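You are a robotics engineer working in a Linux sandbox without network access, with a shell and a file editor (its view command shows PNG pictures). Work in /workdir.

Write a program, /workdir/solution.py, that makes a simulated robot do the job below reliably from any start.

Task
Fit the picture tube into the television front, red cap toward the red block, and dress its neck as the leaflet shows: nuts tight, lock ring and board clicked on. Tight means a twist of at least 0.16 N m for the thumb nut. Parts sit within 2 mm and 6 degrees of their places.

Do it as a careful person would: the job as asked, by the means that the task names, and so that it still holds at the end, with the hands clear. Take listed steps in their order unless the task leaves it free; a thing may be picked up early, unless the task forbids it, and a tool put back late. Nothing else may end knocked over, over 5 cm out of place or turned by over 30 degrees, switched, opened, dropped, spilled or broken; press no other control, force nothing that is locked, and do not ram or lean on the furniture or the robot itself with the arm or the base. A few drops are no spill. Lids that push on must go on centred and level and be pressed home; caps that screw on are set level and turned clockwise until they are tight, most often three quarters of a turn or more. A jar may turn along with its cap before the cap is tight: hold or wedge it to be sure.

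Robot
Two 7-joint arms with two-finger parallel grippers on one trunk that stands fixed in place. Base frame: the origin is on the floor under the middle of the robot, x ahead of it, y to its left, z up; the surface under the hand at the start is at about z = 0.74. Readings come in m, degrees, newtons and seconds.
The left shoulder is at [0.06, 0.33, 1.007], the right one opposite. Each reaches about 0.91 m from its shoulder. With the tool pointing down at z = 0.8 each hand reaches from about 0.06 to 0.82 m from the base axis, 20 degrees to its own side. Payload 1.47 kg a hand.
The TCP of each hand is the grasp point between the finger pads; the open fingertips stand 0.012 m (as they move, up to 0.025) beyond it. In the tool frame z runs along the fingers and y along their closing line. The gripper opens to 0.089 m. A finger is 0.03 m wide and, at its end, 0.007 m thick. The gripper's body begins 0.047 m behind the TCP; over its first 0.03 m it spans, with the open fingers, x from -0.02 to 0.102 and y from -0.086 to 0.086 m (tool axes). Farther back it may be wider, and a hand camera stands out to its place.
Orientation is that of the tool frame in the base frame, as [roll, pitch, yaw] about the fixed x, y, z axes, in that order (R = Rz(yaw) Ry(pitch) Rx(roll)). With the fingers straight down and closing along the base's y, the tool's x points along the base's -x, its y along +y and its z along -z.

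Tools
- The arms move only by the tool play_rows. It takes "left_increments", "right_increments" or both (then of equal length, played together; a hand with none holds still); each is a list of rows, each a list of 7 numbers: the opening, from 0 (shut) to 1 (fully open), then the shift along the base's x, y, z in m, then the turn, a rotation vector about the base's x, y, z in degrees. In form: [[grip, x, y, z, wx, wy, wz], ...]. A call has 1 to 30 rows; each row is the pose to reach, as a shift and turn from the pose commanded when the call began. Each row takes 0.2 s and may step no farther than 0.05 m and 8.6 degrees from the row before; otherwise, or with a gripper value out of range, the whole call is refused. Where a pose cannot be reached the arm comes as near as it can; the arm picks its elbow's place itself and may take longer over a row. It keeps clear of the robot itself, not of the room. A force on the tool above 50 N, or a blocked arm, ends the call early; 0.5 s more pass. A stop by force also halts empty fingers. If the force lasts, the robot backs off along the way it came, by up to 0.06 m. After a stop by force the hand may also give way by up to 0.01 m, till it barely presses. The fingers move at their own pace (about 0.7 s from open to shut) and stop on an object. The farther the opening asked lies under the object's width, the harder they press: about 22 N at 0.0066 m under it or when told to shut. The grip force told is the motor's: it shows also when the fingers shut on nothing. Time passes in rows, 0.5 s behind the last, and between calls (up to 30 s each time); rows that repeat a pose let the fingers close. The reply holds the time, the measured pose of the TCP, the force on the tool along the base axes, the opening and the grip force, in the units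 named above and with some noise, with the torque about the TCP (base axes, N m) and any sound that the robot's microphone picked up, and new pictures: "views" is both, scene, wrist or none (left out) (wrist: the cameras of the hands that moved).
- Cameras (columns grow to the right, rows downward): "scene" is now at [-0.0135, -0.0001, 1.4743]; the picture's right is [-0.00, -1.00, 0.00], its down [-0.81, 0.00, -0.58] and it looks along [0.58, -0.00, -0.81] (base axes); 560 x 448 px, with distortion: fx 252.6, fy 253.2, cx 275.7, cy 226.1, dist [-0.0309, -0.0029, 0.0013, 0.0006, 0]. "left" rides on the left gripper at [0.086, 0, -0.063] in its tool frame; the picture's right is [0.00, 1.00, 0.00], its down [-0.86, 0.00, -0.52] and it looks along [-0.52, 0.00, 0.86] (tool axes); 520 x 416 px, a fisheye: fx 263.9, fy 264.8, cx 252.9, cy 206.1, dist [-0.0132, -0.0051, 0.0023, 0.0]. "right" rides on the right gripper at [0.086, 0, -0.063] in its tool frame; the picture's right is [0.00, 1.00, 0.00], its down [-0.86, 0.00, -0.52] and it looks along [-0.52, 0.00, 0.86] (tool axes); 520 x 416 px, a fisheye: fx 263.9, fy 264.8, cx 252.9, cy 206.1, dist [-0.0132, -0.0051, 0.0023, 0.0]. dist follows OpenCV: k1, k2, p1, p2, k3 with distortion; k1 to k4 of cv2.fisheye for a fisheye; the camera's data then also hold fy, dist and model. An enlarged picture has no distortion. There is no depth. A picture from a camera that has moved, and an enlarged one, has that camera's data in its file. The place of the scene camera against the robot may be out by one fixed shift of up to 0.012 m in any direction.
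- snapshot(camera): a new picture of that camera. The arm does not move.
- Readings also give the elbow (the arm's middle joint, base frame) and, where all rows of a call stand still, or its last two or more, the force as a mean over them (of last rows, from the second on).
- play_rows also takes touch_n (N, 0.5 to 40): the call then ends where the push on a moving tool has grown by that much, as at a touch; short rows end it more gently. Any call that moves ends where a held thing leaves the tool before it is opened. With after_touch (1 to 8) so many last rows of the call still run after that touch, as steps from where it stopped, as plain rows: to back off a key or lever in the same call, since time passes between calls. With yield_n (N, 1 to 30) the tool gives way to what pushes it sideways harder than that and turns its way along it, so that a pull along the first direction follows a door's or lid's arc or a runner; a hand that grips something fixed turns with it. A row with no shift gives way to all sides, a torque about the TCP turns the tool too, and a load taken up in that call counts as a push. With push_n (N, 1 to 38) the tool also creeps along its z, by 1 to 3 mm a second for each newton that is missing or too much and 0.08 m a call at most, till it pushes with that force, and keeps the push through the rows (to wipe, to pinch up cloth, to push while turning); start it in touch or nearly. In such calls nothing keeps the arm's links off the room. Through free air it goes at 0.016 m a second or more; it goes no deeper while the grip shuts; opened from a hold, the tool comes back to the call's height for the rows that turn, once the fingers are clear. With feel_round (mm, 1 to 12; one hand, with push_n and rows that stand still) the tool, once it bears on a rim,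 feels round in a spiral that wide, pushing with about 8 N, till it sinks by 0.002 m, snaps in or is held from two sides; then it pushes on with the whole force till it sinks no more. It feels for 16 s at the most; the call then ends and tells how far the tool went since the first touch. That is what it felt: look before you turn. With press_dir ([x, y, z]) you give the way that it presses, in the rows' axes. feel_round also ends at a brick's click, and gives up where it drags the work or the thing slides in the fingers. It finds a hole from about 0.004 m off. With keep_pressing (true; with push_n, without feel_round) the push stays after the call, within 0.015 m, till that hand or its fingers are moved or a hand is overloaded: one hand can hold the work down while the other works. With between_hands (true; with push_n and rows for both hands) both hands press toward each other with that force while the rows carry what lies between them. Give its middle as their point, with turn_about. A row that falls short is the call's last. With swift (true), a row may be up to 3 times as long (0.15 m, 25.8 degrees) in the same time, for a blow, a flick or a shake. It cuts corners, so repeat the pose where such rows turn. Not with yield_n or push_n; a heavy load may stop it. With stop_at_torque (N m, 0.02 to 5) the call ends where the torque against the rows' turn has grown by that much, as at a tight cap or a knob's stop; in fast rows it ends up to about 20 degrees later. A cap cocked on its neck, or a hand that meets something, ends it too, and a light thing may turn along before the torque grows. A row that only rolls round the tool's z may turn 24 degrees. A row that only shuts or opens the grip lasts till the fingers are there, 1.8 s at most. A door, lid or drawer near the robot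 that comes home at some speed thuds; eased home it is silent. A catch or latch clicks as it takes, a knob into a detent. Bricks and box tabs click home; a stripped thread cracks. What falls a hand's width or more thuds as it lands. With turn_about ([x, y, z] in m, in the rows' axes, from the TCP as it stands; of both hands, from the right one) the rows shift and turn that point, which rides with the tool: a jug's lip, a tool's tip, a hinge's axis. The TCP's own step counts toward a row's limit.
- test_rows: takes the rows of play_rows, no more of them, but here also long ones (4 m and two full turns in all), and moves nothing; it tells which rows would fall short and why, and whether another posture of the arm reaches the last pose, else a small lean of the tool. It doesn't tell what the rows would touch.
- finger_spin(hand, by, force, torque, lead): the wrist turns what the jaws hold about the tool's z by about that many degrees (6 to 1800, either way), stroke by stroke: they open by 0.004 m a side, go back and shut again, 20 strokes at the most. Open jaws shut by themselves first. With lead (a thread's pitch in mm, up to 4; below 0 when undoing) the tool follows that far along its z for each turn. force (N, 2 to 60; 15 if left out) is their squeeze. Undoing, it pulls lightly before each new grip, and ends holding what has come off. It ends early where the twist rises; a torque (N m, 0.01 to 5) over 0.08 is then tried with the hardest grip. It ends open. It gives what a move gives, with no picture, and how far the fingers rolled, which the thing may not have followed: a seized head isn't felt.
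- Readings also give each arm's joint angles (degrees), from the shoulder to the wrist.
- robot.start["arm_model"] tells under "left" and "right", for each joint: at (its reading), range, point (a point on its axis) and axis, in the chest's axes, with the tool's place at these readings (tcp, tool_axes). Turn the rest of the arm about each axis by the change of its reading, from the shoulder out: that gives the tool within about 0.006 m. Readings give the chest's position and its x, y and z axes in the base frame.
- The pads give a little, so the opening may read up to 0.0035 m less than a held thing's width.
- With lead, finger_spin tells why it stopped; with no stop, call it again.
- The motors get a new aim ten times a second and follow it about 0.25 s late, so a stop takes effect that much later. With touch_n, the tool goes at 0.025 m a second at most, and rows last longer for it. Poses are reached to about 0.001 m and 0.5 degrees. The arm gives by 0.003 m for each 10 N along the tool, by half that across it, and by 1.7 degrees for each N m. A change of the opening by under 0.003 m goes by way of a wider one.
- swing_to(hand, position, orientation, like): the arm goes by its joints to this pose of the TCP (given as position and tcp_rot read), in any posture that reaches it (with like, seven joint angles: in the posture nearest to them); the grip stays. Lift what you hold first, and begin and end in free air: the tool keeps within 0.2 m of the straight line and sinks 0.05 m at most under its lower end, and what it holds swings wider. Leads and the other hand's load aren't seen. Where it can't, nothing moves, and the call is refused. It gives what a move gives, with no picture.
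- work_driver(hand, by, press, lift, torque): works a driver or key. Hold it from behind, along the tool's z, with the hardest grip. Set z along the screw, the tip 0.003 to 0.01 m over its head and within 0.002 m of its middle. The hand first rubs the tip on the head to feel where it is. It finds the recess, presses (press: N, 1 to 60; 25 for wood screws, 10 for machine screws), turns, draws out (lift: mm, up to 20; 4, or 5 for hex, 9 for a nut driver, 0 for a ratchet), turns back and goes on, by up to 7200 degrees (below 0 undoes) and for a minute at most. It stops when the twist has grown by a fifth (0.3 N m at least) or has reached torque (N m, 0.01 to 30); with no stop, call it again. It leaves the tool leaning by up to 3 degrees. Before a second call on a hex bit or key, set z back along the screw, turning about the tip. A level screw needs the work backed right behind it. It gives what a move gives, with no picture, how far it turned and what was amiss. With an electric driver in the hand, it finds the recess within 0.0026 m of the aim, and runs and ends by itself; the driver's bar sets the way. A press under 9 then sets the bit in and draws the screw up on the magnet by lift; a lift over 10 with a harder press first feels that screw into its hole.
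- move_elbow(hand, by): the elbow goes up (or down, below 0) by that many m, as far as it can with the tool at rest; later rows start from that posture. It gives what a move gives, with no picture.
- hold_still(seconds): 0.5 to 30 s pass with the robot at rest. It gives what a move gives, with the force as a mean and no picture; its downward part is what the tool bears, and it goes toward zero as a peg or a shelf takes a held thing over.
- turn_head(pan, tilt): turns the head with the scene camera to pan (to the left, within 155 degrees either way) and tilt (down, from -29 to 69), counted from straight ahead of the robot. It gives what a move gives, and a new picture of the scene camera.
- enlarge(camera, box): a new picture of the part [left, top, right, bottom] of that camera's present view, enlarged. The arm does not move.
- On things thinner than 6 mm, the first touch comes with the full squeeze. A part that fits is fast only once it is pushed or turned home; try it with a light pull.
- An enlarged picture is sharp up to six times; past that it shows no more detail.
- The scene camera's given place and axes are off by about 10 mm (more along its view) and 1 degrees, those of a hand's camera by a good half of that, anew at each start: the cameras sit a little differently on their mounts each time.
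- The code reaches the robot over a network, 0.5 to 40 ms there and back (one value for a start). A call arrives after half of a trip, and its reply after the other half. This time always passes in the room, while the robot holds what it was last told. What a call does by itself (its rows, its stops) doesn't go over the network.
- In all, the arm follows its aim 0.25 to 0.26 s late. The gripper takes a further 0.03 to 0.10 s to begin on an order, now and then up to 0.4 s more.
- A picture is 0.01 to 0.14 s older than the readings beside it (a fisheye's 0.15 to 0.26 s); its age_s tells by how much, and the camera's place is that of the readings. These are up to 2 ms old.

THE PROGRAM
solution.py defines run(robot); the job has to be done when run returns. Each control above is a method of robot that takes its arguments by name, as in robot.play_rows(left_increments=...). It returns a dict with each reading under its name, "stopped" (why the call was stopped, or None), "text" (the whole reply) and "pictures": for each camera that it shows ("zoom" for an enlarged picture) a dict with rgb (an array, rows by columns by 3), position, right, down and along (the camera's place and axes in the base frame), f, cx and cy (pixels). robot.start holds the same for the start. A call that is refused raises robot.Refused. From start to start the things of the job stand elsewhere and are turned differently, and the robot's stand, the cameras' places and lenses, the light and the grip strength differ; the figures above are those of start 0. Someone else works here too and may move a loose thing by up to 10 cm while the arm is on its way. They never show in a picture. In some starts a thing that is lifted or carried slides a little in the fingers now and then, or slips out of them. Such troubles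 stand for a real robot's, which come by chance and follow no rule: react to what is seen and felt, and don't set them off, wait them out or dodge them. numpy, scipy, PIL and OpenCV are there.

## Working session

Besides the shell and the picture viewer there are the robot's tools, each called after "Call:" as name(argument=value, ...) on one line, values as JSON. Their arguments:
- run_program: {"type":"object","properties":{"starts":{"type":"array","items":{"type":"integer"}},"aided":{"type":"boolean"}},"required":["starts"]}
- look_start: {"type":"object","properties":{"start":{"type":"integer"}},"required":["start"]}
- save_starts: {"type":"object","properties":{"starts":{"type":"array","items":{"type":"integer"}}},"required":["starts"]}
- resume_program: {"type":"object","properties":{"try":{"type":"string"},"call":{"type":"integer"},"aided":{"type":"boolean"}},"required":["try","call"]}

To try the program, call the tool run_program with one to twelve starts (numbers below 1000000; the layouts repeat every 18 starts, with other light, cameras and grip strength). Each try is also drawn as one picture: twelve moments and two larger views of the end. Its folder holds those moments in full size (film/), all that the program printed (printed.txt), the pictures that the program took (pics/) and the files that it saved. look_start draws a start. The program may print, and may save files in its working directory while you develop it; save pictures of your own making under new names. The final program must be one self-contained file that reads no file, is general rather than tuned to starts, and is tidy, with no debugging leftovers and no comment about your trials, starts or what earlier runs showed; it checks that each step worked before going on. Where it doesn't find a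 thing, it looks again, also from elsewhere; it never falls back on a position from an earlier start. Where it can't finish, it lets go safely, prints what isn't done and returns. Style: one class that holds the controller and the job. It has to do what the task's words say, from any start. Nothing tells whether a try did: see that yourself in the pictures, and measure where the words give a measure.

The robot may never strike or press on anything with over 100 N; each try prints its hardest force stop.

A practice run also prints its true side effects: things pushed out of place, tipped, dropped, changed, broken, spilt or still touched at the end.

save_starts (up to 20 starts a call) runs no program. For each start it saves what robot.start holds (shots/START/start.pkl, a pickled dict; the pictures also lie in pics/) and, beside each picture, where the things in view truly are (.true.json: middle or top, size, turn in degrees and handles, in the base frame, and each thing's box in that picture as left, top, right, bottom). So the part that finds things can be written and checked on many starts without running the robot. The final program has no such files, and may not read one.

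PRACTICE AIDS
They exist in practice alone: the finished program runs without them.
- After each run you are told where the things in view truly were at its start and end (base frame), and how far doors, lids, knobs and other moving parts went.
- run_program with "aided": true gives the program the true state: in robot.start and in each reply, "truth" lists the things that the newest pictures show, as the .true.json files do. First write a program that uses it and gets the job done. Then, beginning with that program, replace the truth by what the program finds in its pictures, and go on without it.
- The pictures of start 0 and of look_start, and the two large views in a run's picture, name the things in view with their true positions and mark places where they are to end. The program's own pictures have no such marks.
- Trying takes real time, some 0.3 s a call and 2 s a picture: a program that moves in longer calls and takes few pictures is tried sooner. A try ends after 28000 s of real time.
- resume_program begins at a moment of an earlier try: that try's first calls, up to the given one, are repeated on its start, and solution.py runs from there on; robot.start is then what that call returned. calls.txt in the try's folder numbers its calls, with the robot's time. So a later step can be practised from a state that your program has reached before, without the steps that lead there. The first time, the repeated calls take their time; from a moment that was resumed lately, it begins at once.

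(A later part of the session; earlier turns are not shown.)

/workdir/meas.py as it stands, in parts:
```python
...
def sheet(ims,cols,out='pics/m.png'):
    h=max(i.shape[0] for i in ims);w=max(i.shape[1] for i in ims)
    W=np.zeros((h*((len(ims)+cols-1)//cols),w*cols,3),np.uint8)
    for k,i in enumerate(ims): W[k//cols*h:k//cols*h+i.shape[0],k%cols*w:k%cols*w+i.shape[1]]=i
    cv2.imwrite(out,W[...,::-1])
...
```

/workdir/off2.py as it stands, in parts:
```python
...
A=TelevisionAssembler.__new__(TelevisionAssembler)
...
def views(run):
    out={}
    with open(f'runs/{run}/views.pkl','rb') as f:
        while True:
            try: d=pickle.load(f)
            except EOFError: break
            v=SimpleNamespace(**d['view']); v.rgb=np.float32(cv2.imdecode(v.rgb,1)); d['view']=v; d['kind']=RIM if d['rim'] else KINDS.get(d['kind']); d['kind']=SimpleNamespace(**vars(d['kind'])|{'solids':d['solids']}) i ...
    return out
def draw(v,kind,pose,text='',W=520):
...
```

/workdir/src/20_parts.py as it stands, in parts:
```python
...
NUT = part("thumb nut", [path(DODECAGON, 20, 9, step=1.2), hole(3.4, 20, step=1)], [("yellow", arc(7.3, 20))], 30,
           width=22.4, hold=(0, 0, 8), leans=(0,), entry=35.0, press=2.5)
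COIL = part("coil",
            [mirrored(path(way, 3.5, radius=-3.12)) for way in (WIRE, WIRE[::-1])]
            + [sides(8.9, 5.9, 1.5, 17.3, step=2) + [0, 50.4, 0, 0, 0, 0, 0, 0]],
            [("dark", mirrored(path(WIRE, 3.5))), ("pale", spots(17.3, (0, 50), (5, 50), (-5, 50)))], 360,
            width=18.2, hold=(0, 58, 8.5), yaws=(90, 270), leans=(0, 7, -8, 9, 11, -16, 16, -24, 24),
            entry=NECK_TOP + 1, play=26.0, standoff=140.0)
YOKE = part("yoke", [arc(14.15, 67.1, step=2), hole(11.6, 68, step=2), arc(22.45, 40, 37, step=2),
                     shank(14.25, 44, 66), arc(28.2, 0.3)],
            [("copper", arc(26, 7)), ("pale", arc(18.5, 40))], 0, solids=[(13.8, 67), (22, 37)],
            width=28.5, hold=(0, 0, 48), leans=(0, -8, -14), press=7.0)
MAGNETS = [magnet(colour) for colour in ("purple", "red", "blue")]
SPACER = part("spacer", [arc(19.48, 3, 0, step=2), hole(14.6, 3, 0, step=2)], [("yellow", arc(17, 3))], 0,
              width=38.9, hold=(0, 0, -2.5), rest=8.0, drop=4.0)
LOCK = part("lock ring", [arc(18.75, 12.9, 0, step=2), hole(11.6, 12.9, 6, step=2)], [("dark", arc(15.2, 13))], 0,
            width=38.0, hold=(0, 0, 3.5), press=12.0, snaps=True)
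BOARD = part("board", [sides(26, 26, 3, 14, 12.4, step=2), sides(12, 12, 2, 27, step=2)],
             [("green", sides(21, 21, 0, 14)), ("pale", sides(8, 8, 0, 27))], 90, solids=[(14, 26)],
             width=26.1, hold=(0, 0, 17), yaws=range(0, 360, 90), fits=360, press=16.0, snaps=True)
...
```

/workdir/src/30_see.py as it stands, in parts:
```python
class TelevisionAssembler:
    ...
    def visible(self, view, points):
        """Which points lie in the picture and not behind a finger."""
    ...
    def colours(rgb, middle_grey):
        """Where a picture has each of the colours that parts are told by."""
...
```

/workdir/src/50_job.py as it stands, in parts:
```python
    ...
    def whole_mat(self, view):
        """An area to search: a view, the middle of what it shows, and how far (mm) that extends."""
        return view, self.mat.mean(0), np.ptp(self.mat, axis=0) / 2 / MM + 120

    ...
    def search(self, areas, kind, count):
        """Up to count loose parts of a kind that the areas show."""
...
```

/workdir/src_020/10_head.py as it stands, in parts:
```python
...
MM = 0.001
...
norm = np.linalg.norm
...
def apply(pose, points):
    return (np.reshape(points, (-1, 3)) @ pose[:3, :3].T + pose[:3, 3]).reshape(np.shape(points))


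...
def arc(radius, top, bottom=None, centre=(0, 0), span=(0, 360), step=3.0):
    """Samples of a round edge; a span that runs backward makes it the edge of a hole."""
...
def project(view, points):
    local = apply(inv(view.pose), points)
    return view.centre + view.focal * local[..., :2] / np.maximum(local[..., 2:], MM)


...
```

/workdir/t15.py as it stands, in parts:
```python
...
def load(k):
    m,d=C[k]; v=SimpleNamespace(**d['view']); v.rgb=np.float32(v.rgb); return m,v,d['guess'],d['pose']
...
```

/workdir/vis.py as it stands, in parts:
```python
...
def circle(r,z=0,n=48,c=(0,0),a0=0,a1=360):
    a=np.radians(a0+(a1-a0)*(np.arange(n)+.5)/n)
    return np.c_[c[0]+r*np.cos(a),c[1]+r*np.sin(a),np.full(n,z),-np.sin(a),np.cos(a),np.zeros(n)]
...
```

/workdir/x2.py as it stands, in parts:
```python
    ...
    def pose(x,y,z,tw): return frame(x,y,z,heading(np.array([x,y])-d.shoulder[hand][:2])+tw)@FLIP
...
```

Call:
run_program(starts=[9,6])

```text
start 9: the program ran to its end; ended at 602 s after 267 calls; force stops 0; side effects: crt yoke on the floor; picture: runs/022_start9/film.png
truly, at the start (base frame, m): television front middle [0.465, 0.015, 0.764], turned -90.0 degrees; picture tube middle [0.467, 0.277, 0.839], turned 175.0 degrees; degaussing coil middle [0.623, -0.323, 0.754], turned 45.0 degrees; deflection yoke middle [0.296, -0.069, 0.781], turned 15.0 degrees; purple magnet ring middle [0.34, -0.24, 0.756], turned 0.0 degrees; purple magnet ring middle [0.415, -0.31, 0.756], turned 0.0 degrees; red magnet ring middle [0.415, -0.17, 0.756], turned 0.0 degrees; red magnet ring middle [0.34, -0.31, 0.756], turned 0.0 degrees; blue magnet ring middle [0.415, -0.38, 0.756], turned 0.0 degrees; blue magnet ring middle [0.34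, -0.17, 0.756], turned 0.0 degrees; spacer ring middle [0.415, -0.24, 0.756], turned -90.0 degrees; thumb nut middle [0.328, 0.381, 0.757], turned -127.0 degrees; thumb nut middle [0.336, 0.286, 0.757], turned 127.0 degrees; thumb nut middle [0.34, 0.245, 0.757], turned -90.0 degrees; thumb nut middle [0.34, 0.185, 0.757], turned -90.0 degrees; lock ring middle [0.34, -0.38, 0.753], turned -90.0 degrees
truly, at the end (base frame, m): television front middle [0.465, 0.015, 0.764], turned -90.0 degrees; picture tube middle [0.465, 0.016, 0.843], turned -90.0 degrees; degaussing coil middle [0.449, -0.26, 0.762], turned -143.0 degrees; deflection yoke middle [0.278, -0.054, 0.034], turned -130.0 degrees; purple magnet ring middle [0.382, -0.14, 0.748], turned 173.0 degrees; purple magnet ring middle [0.418, -0.314, 0.756], turned 0.0 degrees; red magnet ring middle [0.465, 0.016, 0.903], turned 90.0 degrees; red magnet ring middle [0.363, -0.268, 0.753], turned -53.0 degrees; blue magnet ring middle [0.443, -0.276, 0.748], turned -144.0 degrees; blue magnet ring middle [0.462, 0.018, 0.906], turned 91.0 degrees; spacer ring middle [0.411, -0.232, 0.755], turned -90.0 degrees; thumb nut middle [0.509, 0.117, 0.771], turned -149.0 degrees; thumb nut middle [0.374, 0.178, 0.757], turned 154.0 degrees; thumb nut middle [0.31, 0.071, 0.758], turned -56.0 degrees; thumb nut middle [0.531, -0.067, 0.789], turned -165.0 degrees; lock ring middle [0.465, 0.016, 0.895], turned -40.0 degrees

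start 6: the program ran to its end; ended at 611 s after 279 calls; force stops 1, the hardest at 55 N; side effects: none; picture: runs/022_start6/film.png
truly, at the start (base frame, m): television front middle [0.515, 0.065, 0.764], turned -90.0 degrees; picture tube middle [0.535, 0.325, 0.839], turned -90.0 degrees; degaussing coil middle [0.611, -0.32, 0.755], turned -13.0 degrees; deflection yoke middle [0.311, -0.056, 0.781], turned -117.0 degrees; purple magnet ring middle [0.39, -0.19, 0.756], turned 0.0 degrees; purple magnet ring middle [0.465, -0.26, 0.756], turned 0.0 degrees; red magnet ring middle [0.465, -0.12, 0.756], turned 0.0 degrees; red magnet ring middle [0.39, -0.26, 0.756], turned 0.0 degrees; blue magnet ring middle [0.465, -0.33, 0.756], turned 0.0 degrees; blue magnet ring middle [0.39, -0.12, 0.756], turned 0.0 degrees; spacer ring middle [0.465, -0.19, 0.756], turned -90.0 degrees; thumb nut middle [0.39, 0.415, 0.757], turned -90.0 degrees; thumb nut middle [0.4, 0.35, 0.757], turned -157.0 degrees; thumb nut middle [0.403, 0.301, 0.757], turned 156.0 degrees; thumb nut middle [0.383, 0.223, 0.757], turned -80.0 degrees; lock ring middle [0.39, -0.33, 0.753], turned -90.0 degrees
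truly, at the end (base frame, m): television front middle [0.515, 0.065, 0.764], turned -90.0 degrees; picture tube middle [0.514, 0.066, 0.843], turned -90.0 degrees; degaussing coil middle [0.611, -0.32, 0.755], turned -13.0 degrees; deflection yoke middle [0.399, 0.078, 0.781], turned -91.0 degrees; purple magnet ring middle [0.562, -0.113, 0.748], turned 22.0 degrees; purple magnet ring middle [0.52, -0.047, 0.761], turned 10.0 degrees; red magnet ring middle [0.512, -0.022, 0.759], turned 86.0 degrees; red magnet ring middle [0.486, -0.075, 0.748], turned 126.0 degrees; blue magnet ring middle [0.518, -0.043, 0.761], turned 23.0 degrees; blue magnet ring middle [0.485, -0.014, 0.759], turned 30.0 degrees; spacer ring middle [0.516, -0.097, 0.75], turned -48.0 degrees; thumb nut middle [0.431, 0.226, 0.757], turned -95.0 degrees; thumb nut middle [0.454, 0.234, 0.757], turned -121.0 degrees; thumb nut middle [0.403, 0.301, 0.757], turned 156.0 degrees; thumb nut middle [0.511, 0.234, 0.758], turned 3.0 degrees; lock ring middle [0.347, -0.048, 0.753], turned 106.0 degrees
```

```bash
cd /workdir; for r in 022_start9 022_start6; do grep "DROP\|turn\|!!" runs/$r/log.txt | cut -c1-230; cat runs/$r/printed.txt | tail -5; done; python - <<'E'
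import cv2,numpy as np
a=[cv2.imread(f'/workdir/runs/022_start{n}/end_top.jpg')[150:720,230:1230] for n in (9,6)]
cv2.imwrite('/workdir/pics/m.png',cv2.resize(np.vstack(a),None,fx=1.4,fy=1.4,interpolation=cv2.INTER_CUBIC))
E
```

```text
 173.9   !! left n26  at 448.9 323.1 1006.2 y-0.3 t0.1 err [-16.2 307.8  19.4] F [0.8, 0.3, 0.1] M [-0.02, 0.01, -0.04] w 0.0 J7 2  the arm fell short the arm fell short []
 173.9 DROP board 0.36 448.9 323.1 1006.2 y-0.3 t0.1 None
 198.9   !! left n20  at 297.1 -69.2 1025.8 y-60.2 t0.2 err [-168.   -84.5    8.1] F [0.5, -0.1, 0.1] M [0.02, 0.0, 0.02] w 0.0 J7 -2  the arm fell short the arm fell short []
 198.9 DROP yoke 0.69 297.1 -69.2 1025.8 y-60.2 t0.2 None
 232.7 DROP lock ring 0.96 465.3 14.1 971.3 y30.0 t0.3 None
 259.4 DROP thumb nut 0.98 530.1 -66.4 823.5 y-29.8 t0.2 None
 285.4 DROP thumb nut 0.73 397.9 98.2 823.4 y120.1 t0.0 None
 316.4 DROP thumb nut 0.98 531.5 97.2 823.2 y30.0 t0.3 None
 342.4   !! left n22  at 393.5 -48.8 904.7 y-27.2 t0.2 err [-5.5 17.8 80.8] F [-0.1, 0.8, -0.6] M [0.01, 0.01, 0.04] w 0.0 J7 23  the arm fell short the arm fell short []
 342.4 DROP thumb nut 0.49 393.5 -48.8 904.7 y-27.2 t0.2 None
 369.6 DROP purple ring 0.81 464.4 14.9 975.9 y-90.1 t0.2 None
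 399.0   !! right n27  at 424.8 -241.5 986.5 y18.9 t0.2 err [ -40.3 -256.8   20.3] F [-0.1, -0.4, 0.0] M [-0.04, 0.01, 0.04] w 0.2 J7 -26  the arm fell short the arm fell short []
 399.0 DROP purple ring 0.36 424.8 -241.5 986.5 y18.9 t0.2 None
 423.1   !! right n27  at 378.9 -215.1 986.9 y26.2 t0.1 err [ -86.2 -230.4   20.7] F [-0.6, -0.3, -0.6] M [-0.03, -0.01, -0.01] w 0.0 J7 -32  the arm fell short the arm fell short []
 423.1 DROP red ring 0.41 378.9 -215.1 986.9 y26.2 t0.1 None
 450.6 DROP red ring 0.99 465.4 15.6 965.6 y89.7 t0.3 None
 476.3   !! right n27  at 434.7 -231.7 984.5 y33.5 t0.2 err [ -30.4 -247.    18.3] F [0.2, -0.3, 0.5] M [0.05, 0.02, 0.0] w 0.1 J7 4  the arm fell short the arm fell short []
 476.3 DROP blue ring 0.44 434.7 -231.7 984.5 y33.5 t0.2 None
 503.8 DROP blue ring 0.94 464.8 16.0 966.1 y89.9 t0.3 None
 559.1   !! right n40  at 569.1 -205.9 1080.5 y101.6 t7.1 err [  42.2 -221.1  101.4] F [0.8, 0.0, 0.8] M [-0.01, -0.02, 0.01] w 0.1 J7 -78  the arm fell short the arm fell short []
 559.1 DROP coil 0.51 569.1 -205.9 1080.5 y101.6 t7.1 None
 587.0   !! left n19  at 300.5 15.6 1037.3 y-52.6 t0.3 err [-0.5  0.7 10.7] F [0.5, 0.2, 0.0] M [0.01, 0.04, 0.0] w 88.7 J7 -9  the arm fell short the arm fell short []
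 189.1   !! left n16  at 345.2 300.2 896.9 y-6.3 t33.4 err [ 0.1  0.2 -0.1] F [0.6, 0.3, -0.4] M [0.03, 0.01, 0.0] w 26.1 J7 44  the arm fell short the arm fell short ['left hand out of reach, approached as far as the arm can: row
 189.8   !! left n10  at 344.6 299.5 896.4 y-6.3 t33.7 err [-0.5 -0.5 79.4] F [0.5, -1.2, 0.0] M [0.0, -0.01, 0.02] w 26.1 J7 44  the arm fell short the arm fell short ['left hand out of reach, approached as far as the arm can: ro
 189.8 turn the arm fell short the arm fell short [46.2, -94.7, -60.5, 181.1, -83.5, 69.2, 44.4]
 190.8   !! left n1  at 345.4 299.8 896.1 y-6.3 t33.6 err [ 0.8  0.3 -0.3] F [0.3, -0.4, -0.1] M [0.02, -0.01, -0.01] w 41.9 J7 45 thud   []
 221.1   !! left n9  at 345.5 118.2 896.8 y-37.2 t71.4 err [ 0.4 -1.8 79.8] F [-0.1, -0.8, -1.0] M [0.03, 0.02, -0.05] w 28.6 J7 107  the arm fell short the arm fell short ['left hand out of reach, approached as far as the arm can
 221.1 turn None the arm fell short [78.7, -64.8, -85.3, 178.6, -175.9, 38.5, 106.8]
 222.1   !! left n1  at 345.6 118.2 896.8 y-37.2 t71.4 err [0.1 0.  0. ] F [-0.6, 0.5, 0.6] M [0.01, -0.02, -0.01] w 44.8 J7 107 thud   []
 262.3 turn None None [120.1, 95.4, -55.4, 160.9, 19.3, -90.3, 84.3]
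 294.4   !! left n31  at 506.0 131.7 984.3 y-69.2 t0.0 err [-75.  148.6 159.6] F [-0.3, -0.3, 0.6] M [-0.04, 0.01, 0.0] w 0.0 J7 -5  the arm fell short the arm fell short []
 294.4 DROP thumb nut 0.41 506.0 131.7 984.3 y-69.2 t0.0 None
 317.8 DROP thumb nut 0.70 449.0 148.4 824.1 y0.4 t0.2 None
 341.2 DROP thumb nut 0.76 579.7 147.5 824.0 y29.7 t0.4 None
 386.3   !! right n27  at 478.2 -164.5 987.7 y26.2 t0.1 err [ -36.6 -229.4   20.7] F [0.1, -0.1, 1.0] M [0.0, 0.02, -0.02] w 0.1 J7 146  the arm fell short the arm fell short []
 386.3 DROP purple ring 0.39 478.2 -164.5 987.7 y26.2 t0.1 None
 411.2   !! right n27  at 478.6 -6.0 986.9 y65.1 t0.2 err [-36.2 -70.9  19.9] F [-0.5, -0.3, 0.9] M [0.03, 0.0, 0.01] w 40.8 J7 142  the arm fell short the arm fell short []
 411.2 DROP purple ring 0.91 478.6 -6.0 986.9 y65.1 t0.2 None
 412.2   !! right n1  at 478.6 -6.0 986.9 y65.1 t0.2 err [0. 0. 0.] F [-0.4, -0.5, -0.4] M [-0.02, -0.01, 0.02] w 59.8 J7 142 thud   []
 436.1   !! right n27  at 478.0 -31.1 987.6 y63.8 t0.2 err [-36.8 -96.   20.6] F [-0.7, 0.9, 0.0] M [0.04, -0.03, -0.01] w 0.3 J7 130  the arm fell short the arm fell short []
 436.1 DROP red ring 0.61 478.0 -31.1 987.6 y63.8 t0.2 None
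 464.4   !! right n27  at 491.1 -18.6 986.0 y49.8 t0.3 err [-23.7 -83.5  19. ] F [-0.3, 0.1, 0.1] M [0.03, 0.03, 0.03] w 0.0 J7 161  the arm fell short the arm fell short []
 464.4 DROP red ring 0.63 491.1 -18.6 986.0 y49.8 t0.3 None
 489.2   !! right n27  at 470.8 0.8 987.4 y58.8 t0.3 err [-44.  -64.1  20.4] F [0.4, -0.4, -0.9] M [0.01, 0.04, -0.01] w 0.1 J7 146  the arm fell short the arm fell short []
 489.2 DROP blue ring 0.68 470.8 0.8 987.4 y58.8 t0.3 None
 518.2   !! right n26  at 503.1 -37.8 987.8 y67.7 t0.1 err [ -11.7 -102.7   20.8] F [0.0, 0.4, 0.7] M [0.02, -0.04, -0.02] w 0.3 J7 139  the arm fell short the arm fell short []
 518.2 DROP blue ring 0.77 503.1 -37.8 987.8 y67.7 t0.1 None
 543.0   !! right n22  at 497.5 -32.6 988.6 y48.7 t0.2 err [-17.3 -97.5  21.4] F [-0.6, -0.7, 0.5] M [0.01, -0.01, 0.02] w 0.0 J7 157  the arm fell short the arm fell short []
 543.0 DROP spacer 0.63 497.5 -32.6 988.6 y48.7 t0.2 None
 546.9   !! right n15  at 495.1 -32.3 998.3 y48.8 t0.5 err [-140.9  233.9   70.1] F [-0.7, 0.0, -0.6] M [-0.02, 0.01, 0.01] w 34.3 J7 163  the arm fell short the arm fell short ['right hand out of reach, approached as far as the a
 556.0   !! right n15  at 508.8 -59.9 997.5 y52.1 t0.3 err [-115.9  200.8   69.3] F [-0.4, -0.1, 0.1] M [-0.01, 0.01, 0.02] w 34.3 J7 157  the arm fell short the arm fell short ['right hand out of reach, approached as far as the a
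 564.7   !! right n14  at 516.9 -77.8 998.2 y54.0 t0.9 err [-106.9  183.6   69. ] F [0.3, -0.3, 0.5] M [0.03, 0.0, 0.02] w 34.3 J7 153  the arm fell short the arm fell short ['right hand out of reach, approached as far as the arm 
 573.5   !! right n14  at 524.8 -96.2 998.4 y56.2 t1.4 err [-98.8 166.   69.2] F [-0.1, -0.4, 0.8] M [0.05, -0.03, 0.05] w 34.3 J7 148  the arm fell short the arm fell short ['right hand out of reach, approached as far as the arm 
 582.3   !! right n19  at 523.9 -95.9 1002.8 y56.2 t1.4 err [223.9 374.1 -67.2] F [0.1, -0.1, -0.4] M [0.0, 0.0, 0.0] w 34.3 J7 148  the arm fell short the arm fell short ['right hand out of reach, approached as far as the arm can
 585.0   !! right n14  at 522.8 -97.2 1007.3 y56.2 t0.9 err [177.7 261.8 -20.1] F [0.8, -0.3, 0.0] M [-0.01, 0.05, 0.02] w 88.9 J7 148  the arm fell short the arm fell short ['right hand out of reach, approached as far as the arm 
 585.8   !! right n14  at 521.2 -97.4 1010.8 y56.2 t0.9 err [-89.8 261.6 -16.6] F [1.1, 0.7, 0.1] M [0.0, 0.0, -0.04] w 88.9 J7 148  the arm fell short the arm fell short ['right hand out of reach, approached as far as the arm can
 586.6   !! right n11  at 520.4 -97.8 1014.9 y56.2 t1.0 err [175.3  51.9 -12.5] F [-0.9, 0.1, 0.0] M [-0.03, 0.01, -0.03] w 88.9 J7 148  the arm fell short the arm fell short ['right hand out of reach, approached as far as the arm
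 587.7   !! right n11  at 518.0 -98.4 1021.2 y56.2 t0.9 err [-93.   51.3  -6.2] F [-0.1, -0.8, -0.5] M [0.0, -0.04, 0.04] w 88.9 J7 148  the arm fell short the arm fell short ['right hand out of reach, approached as far as the arm
 588.6   !! right n18  at 517.0 -99.4 1024.2 y56.2 t0.9 err [217.  370.6 -45.8] F [-0.1, 0.1, -0.3] M [0.02, 0.01, 0.01] w 88.9 J7 148  the arm fell short the arm fell short ['right hand out of reach, approached as far as the arm 
 593.6   !! right n18  at 516.0 -100.3 1029.0 y56.2 t0.9 err [216.  369.7 -41. ] F [0.4, -0.3, -0.4] M [-0.02, -0.02, 0.01] w 88.9 J7 148  the arm fell short the arm fell short ['right hand out of reach, approached as far as the a
 595.7   !! left n11  at 514.6 48.1 1024.3 y-36.9 t2.9 err [-96.4 -11.6  -3.1] F [-1.4, -1.2, 0.0] M [0.13, -0.13, -0.01] w 88.8 J7 27  stopped in row 7 (right hand): the force on the tool passed its limit at 55 N (the readings ar
 596.6   !! right n46  at 531.0 -114.6 1022.3 y49.5 t1.1 err [231.  355.4 -47.7] F [0.0, -0.7, 0.5] M [0.03, 0.03, -0.01] w 88.9 J7 154  the arm fell short the arm fell short ['right hand out of reach, approached as far as the arm
 600.5   !! right n18  at 531.4 -114.0 1022.3 y49.5 t1.1 err [231.4 356.  -47.7] F [0.3, 0.4, -0.5] M [-0.03, -0.02, 0.0] w 88.9 J7 154  the arm fell short the arm fell short ['right hand out of reach, approached as far as the arm
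 604.1   !! right n18  at 531.4 -113.9 1022.3 y49.5 t1.1 err [231.4 356.1 -47.7] F [-0.8, 0.4, -0.2] M [0.01, -0.02, 0.01] w 88.9 J7 154  the arm fell short the arm fell short ['right hand out of reach, approached as far as the ar
 608.1   !! right n18  at 531.4 -113.9 1022.3 y49.5 t1.1 err [231.4 356.1 -47.7] F [-0.9, 0.3, 0.0] M [0.02, 0.02, 0.0] w 88.9 J7 154  the arm fell short the arm fell short ['right hand out of reach, approached as far as the arm c
```

View /workdir/pics/m.png

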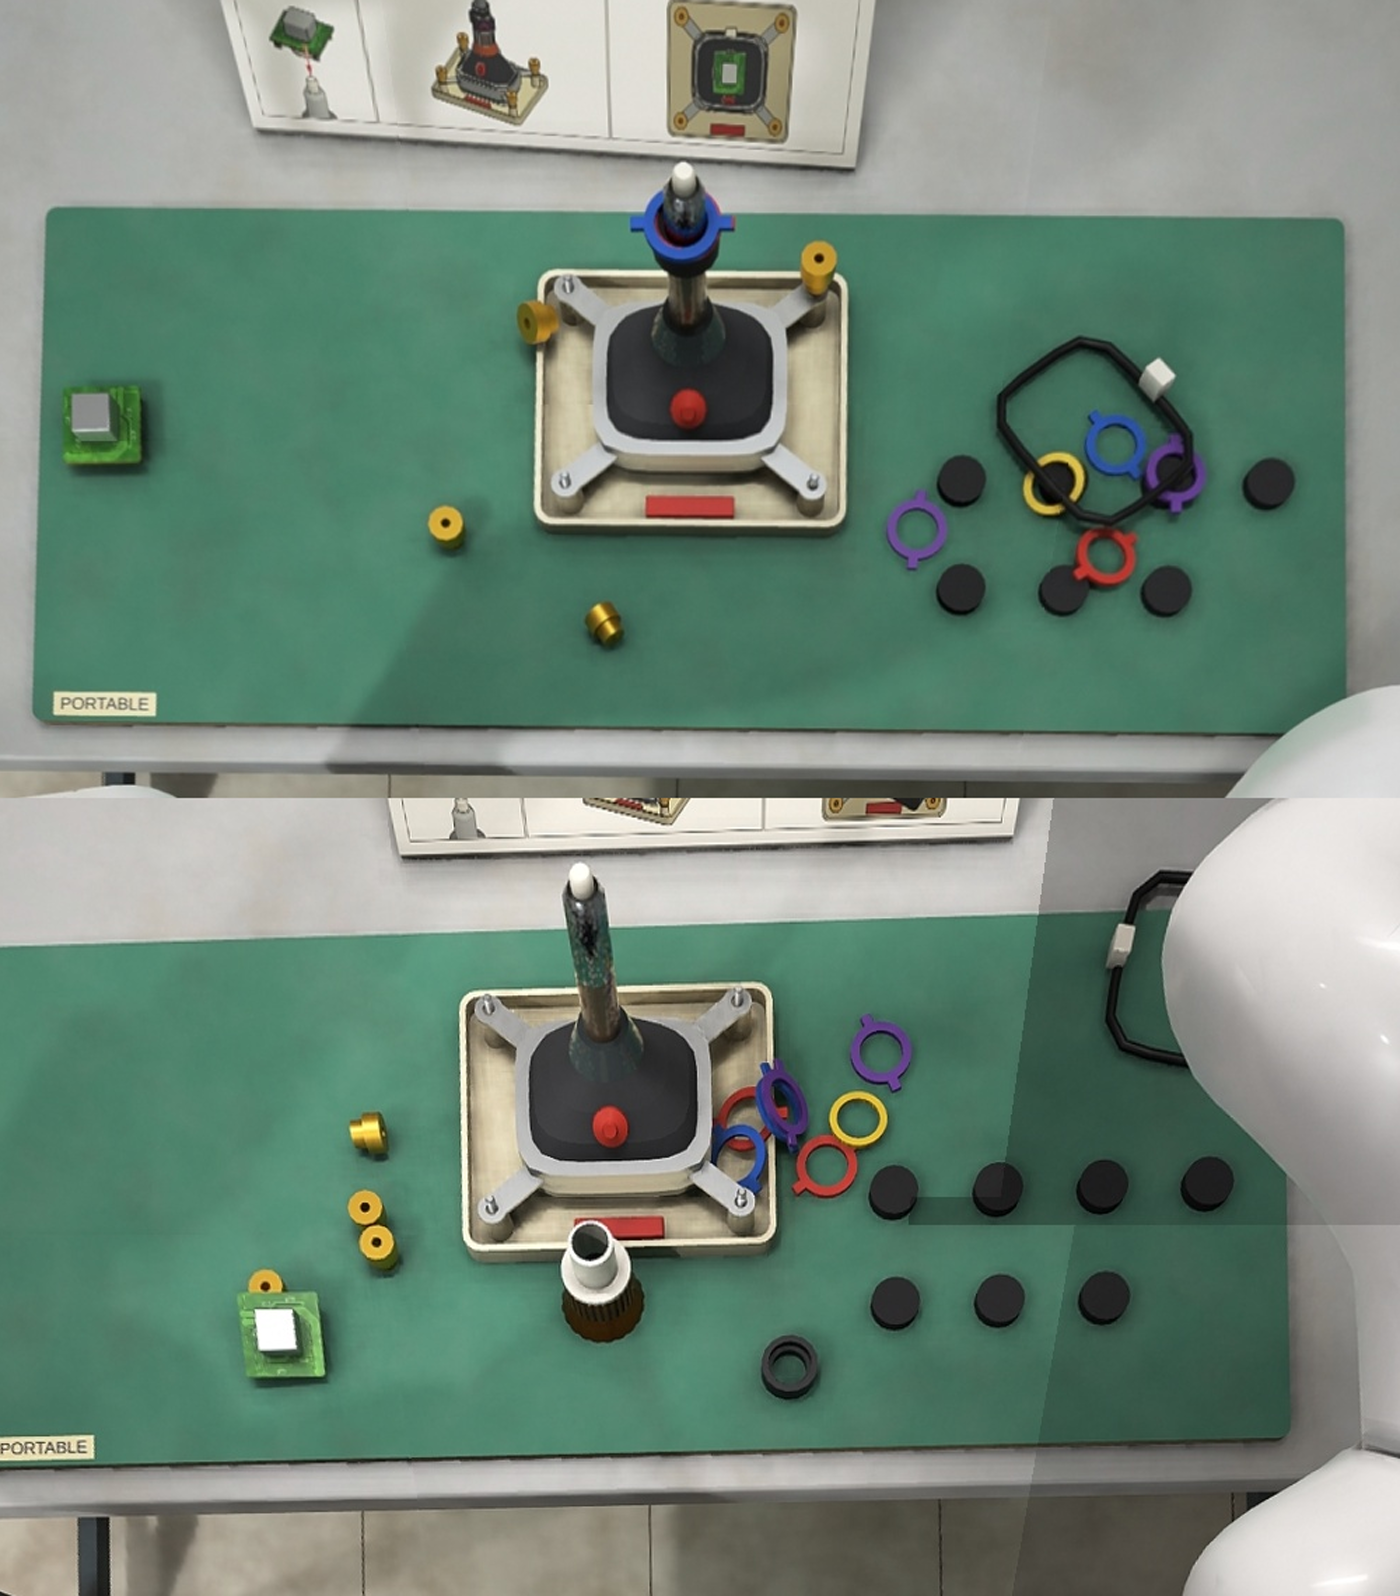

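```bash
cd /workdir; cat > t18.py <<'E'
from off2 import *
from off2 import _d,_r
PAL=dict(mat=(0,90,60),red=(255,0,0),blue=(0,0,255),purple=(160,0,220),yellow=(255,230,0),green=(0,255,0),grey=(130,130,130),copper=(200,110,40))
def masks(rgb):
    m=A.colours(rgb,np.median(rgb[::4,::4].max(-1))+1); o=np.zeros(rgb.shape,np.uint8)
    for k,c in PAL.items(): o[m[k]]=c
    o[m['dark']]//=3
    return o
def near(run,p,n=2):
    V=[d.view for d in views(run).values()][-10:]
    V=[v for v in V if A.visible(v,np.array([p]))[0]]
    return sorted(V,key=lambda v:norm(v.pose[:2,3]-p[:2]))[:n]
if __name__=='__main__':
  ims=[]
  for run,p in [('022_start9',(.31,.071,.758)),('022_start9',(.509,.117,.771)),('022_start9',(.39,-.27,.753)),('022_start6',(.51,-.03,.76)),('022_start6',(.511,.234,.758)),('022_start6',(.347,-.048,.753)),('022_start6',(.399,.078,.78))]:
    p=np.array(p)
    for v in near(run,p,1):
        c=project(v,p); w=int(0.07*v.focal/norm(v.pose[:3,3]-p))*2
        for im in (np.uint8(v.rgb),masks(v.rgb)): ims.append(cv2.resize(cv2.getRectSubPix(im,(w,w),tuple(map(float,c))),(390,390)))
  for run,i in [('021_start64',17)]:
    v=views(run)[i].view
    for im in (np.uint8(v.rgb),masks(v.rgb)): ims.append(cv2.resize(im,(390,390)))
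  sheet(ims,4)
E
python t18.py; for k in "thumb nut" "ring sc" "lock ring" yoke spacer board "picture tube"; do echo -n "$k: "; cat runs/02[01]*/log.txt runs/018*/log.txt | grep "see#.* $k" | awk '{for(i=1;i<=NF;i++){if($i=="@")z=$(i+3); if($i=="free"){a=$(i-1); b=$(i+6)}}; if(z<760) printf "%s ", (a>b?a:b)}' | tr ' ' '\n' | sort -n | head -9 | tr '\n' ' '; echo; done
```

```text
thumb nut: 0.12 0.14 0.30 0.34 0.39 0.66 0.98 0.98 0.99 
ring sc: 0.85 0.85 0.90 0.90 0.92 0.92 0.93 0.94 0.94 
lock ring: 0.85 0.90 0.92 0.93 0.94 
yoke: 0.10 0.82 0.86 0.90 0.92 0.94 0.96 
spacer: 0.94 0.98 0.99 1.00 1.00 
board: 0.77 0.77 0.77 0.80 0.81 0.82 0.90 0.96 
picture tube: 0.90 0.91 0.91 0.91 0.92 0.92 0.92 0.93 0.93 
```

View /workdir/pics/m.png

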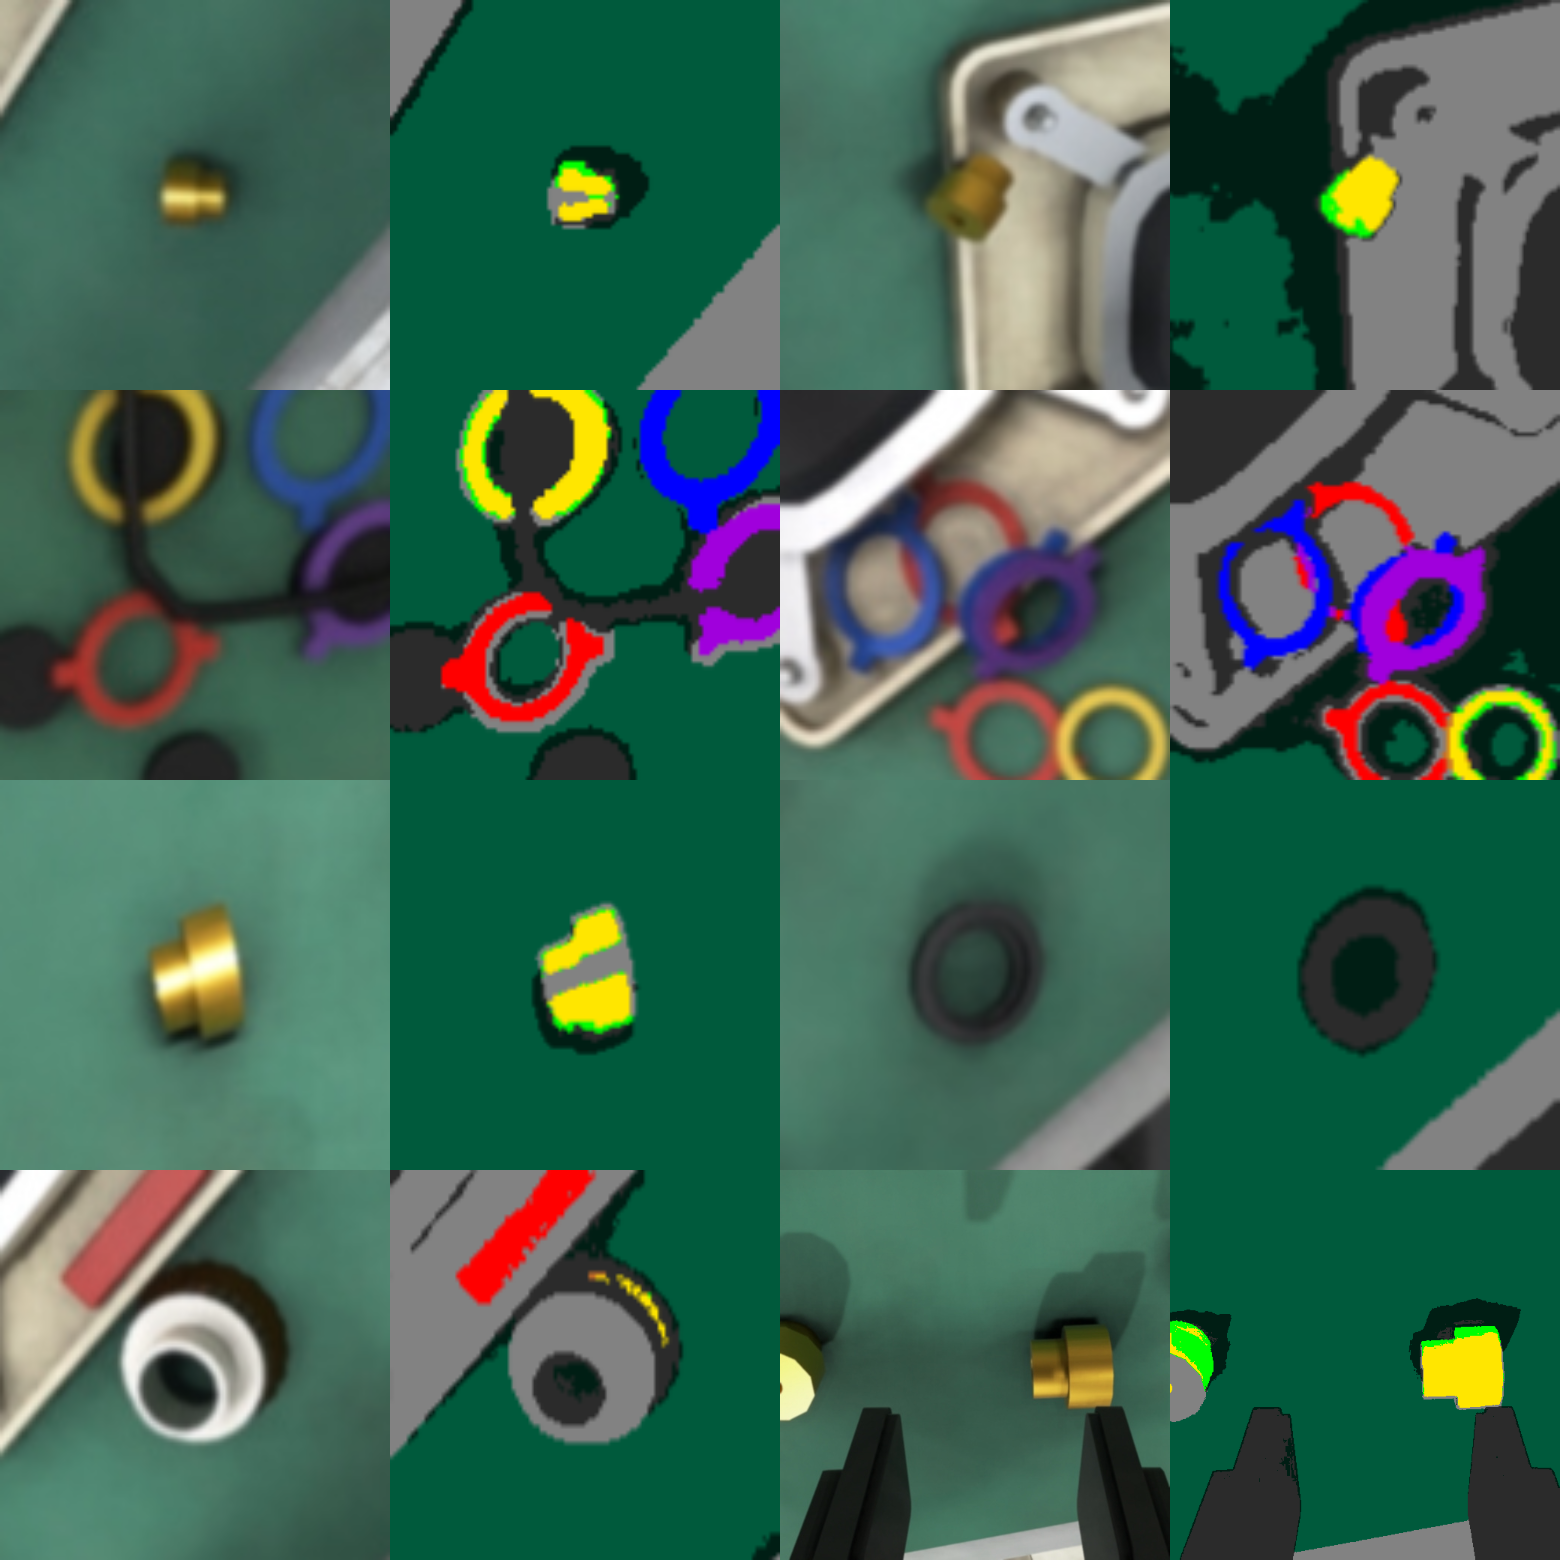

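```bash
cd /workdir; cat > t19.py <<'E'
from off2 import *
from off2 import _d,_r
def top(run):
    pose,centre,focal,A.front,A.mat,A.mount=pickle.load(open(f'runs/{run}/end_top.pkl','rb'))
    return SimpleNamespace(pose=pose,centre=centre,focal=focal,tool=None,rgb=np.float32(cv2.imread(f'runs/{run}/end_top.jpg')[...,::-1]))
if __name__=='__main__':
  A.fitted=[]; A.note_search=lambda v,k,h:print(k.name,' | '.join('%.2f %.0f %.0f'%(sc,*p[:2,3]*1000) for p,sc in h[:7]))
  for run in ('022_start9','022_start6'):
    v=top(run); print(run)
    for k in (NUT,*MAGNETS,SPACER,LOCK,YOKE,BOARD,COIL): A.search([A.whole_mat(v)],k,7 if k is NUT else 4)
  ims=[]
  for run in ('021_start48','021_start52','021_start51'):
    for d in views(run).values():
        if d.kind.name=='yoke' and d.pose[2,3]<0.76:
            im=draw(d.view,d.kind,d.pose,run,780); S=780/max(d.view.rgb.shape[:2])
            for r,z in ((28.2,0.3),(24,6),(21,12),(19,20),(18,35)):
                for q in project(d.view,apply(d.pose,arc(r,z,step=6)[:,:3]*MM)): cv2.circle(im,tuple(np.int32((q+.5)*S).tolist()),2,(0,255,255),-1)
            ims.append(im); break
  sheet(ims[:2],2)
E
python t19.py
```

```text
022_start9
thumb nut 1.74 377 180 | 1.64 554 -70 | 1.36 311 74 | 1.30 511 118 | 0.95 446 502 | 0.80 431 572 | 0.79 413 -234
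purple ring 1.37 377 -137 | 1.34 415 -314 | 0.64 593 21 | 0.58 431 -277
red ring 1.42 357 -265 | 0.82 395 17 | 0.65 377 -139 | 0.64 434 -273
blue ring 1.63 434 -273 | 1.11 585 26 | 0.91 711 561 | 0.65 377 -139
spacer 1.15 407 -231 | 0.93 452 520 | 0.77 443 566 | 0.71 474 541
lock ring 1.56 405 -377 | 1.51 407 -169 | 1.49 333 -167 | 1.48 333 -306
yoke 0.77 461 -65 | 0.74 410 -62 | 0.70 441 92 | 0.64 721 110
board 1.56 446 415 | 0.83 723 -82 | 0.82 485 -65 | 0.81 647 -74
coil 1.48 445 -264 | 1.06 470 15 | 0.98 677 -46 | 0.83 481 418
022_start6
thumb nut 1.63 453 233 | 1.62 428 225 | 1.19 400 301 | 1.12 503 232 | 0.92 481 551 | 0.82 462 617 | 0.78 466 562
purple ring 1.63 564 -114 | 1.02 528 -48 | 0.72 521 -99 | 0.62 486 -78
red ring 1.38 486 -78 | 0.74 521 -97 | 0.68 564 -114 | 0.65 518 -25
blue ring 1.08 491 -16 | 0.86 749 620 | 0.69 529 -41 | 0.68 486 -78
spacer 1.71 518 -97 | 0.92 485 567 | 0.77 475 617 | 0.70 506 587
lock ring 1.52 390 -124 | 1.50 346 -54 | 1.48 392 -195 | 1.36 465 -122
yoke 1.06 400 76 | 0.69 453 -15 | 0.69 508 142 | 0.68 462 137
board 1.09 367 291 | 0.88 670 127 | 0.87 671 46 | 0.84 232 380
coil 1.07 544 62 | 0.91 762 -156 | 0.91 357 -352 | 0.91 658 137
```

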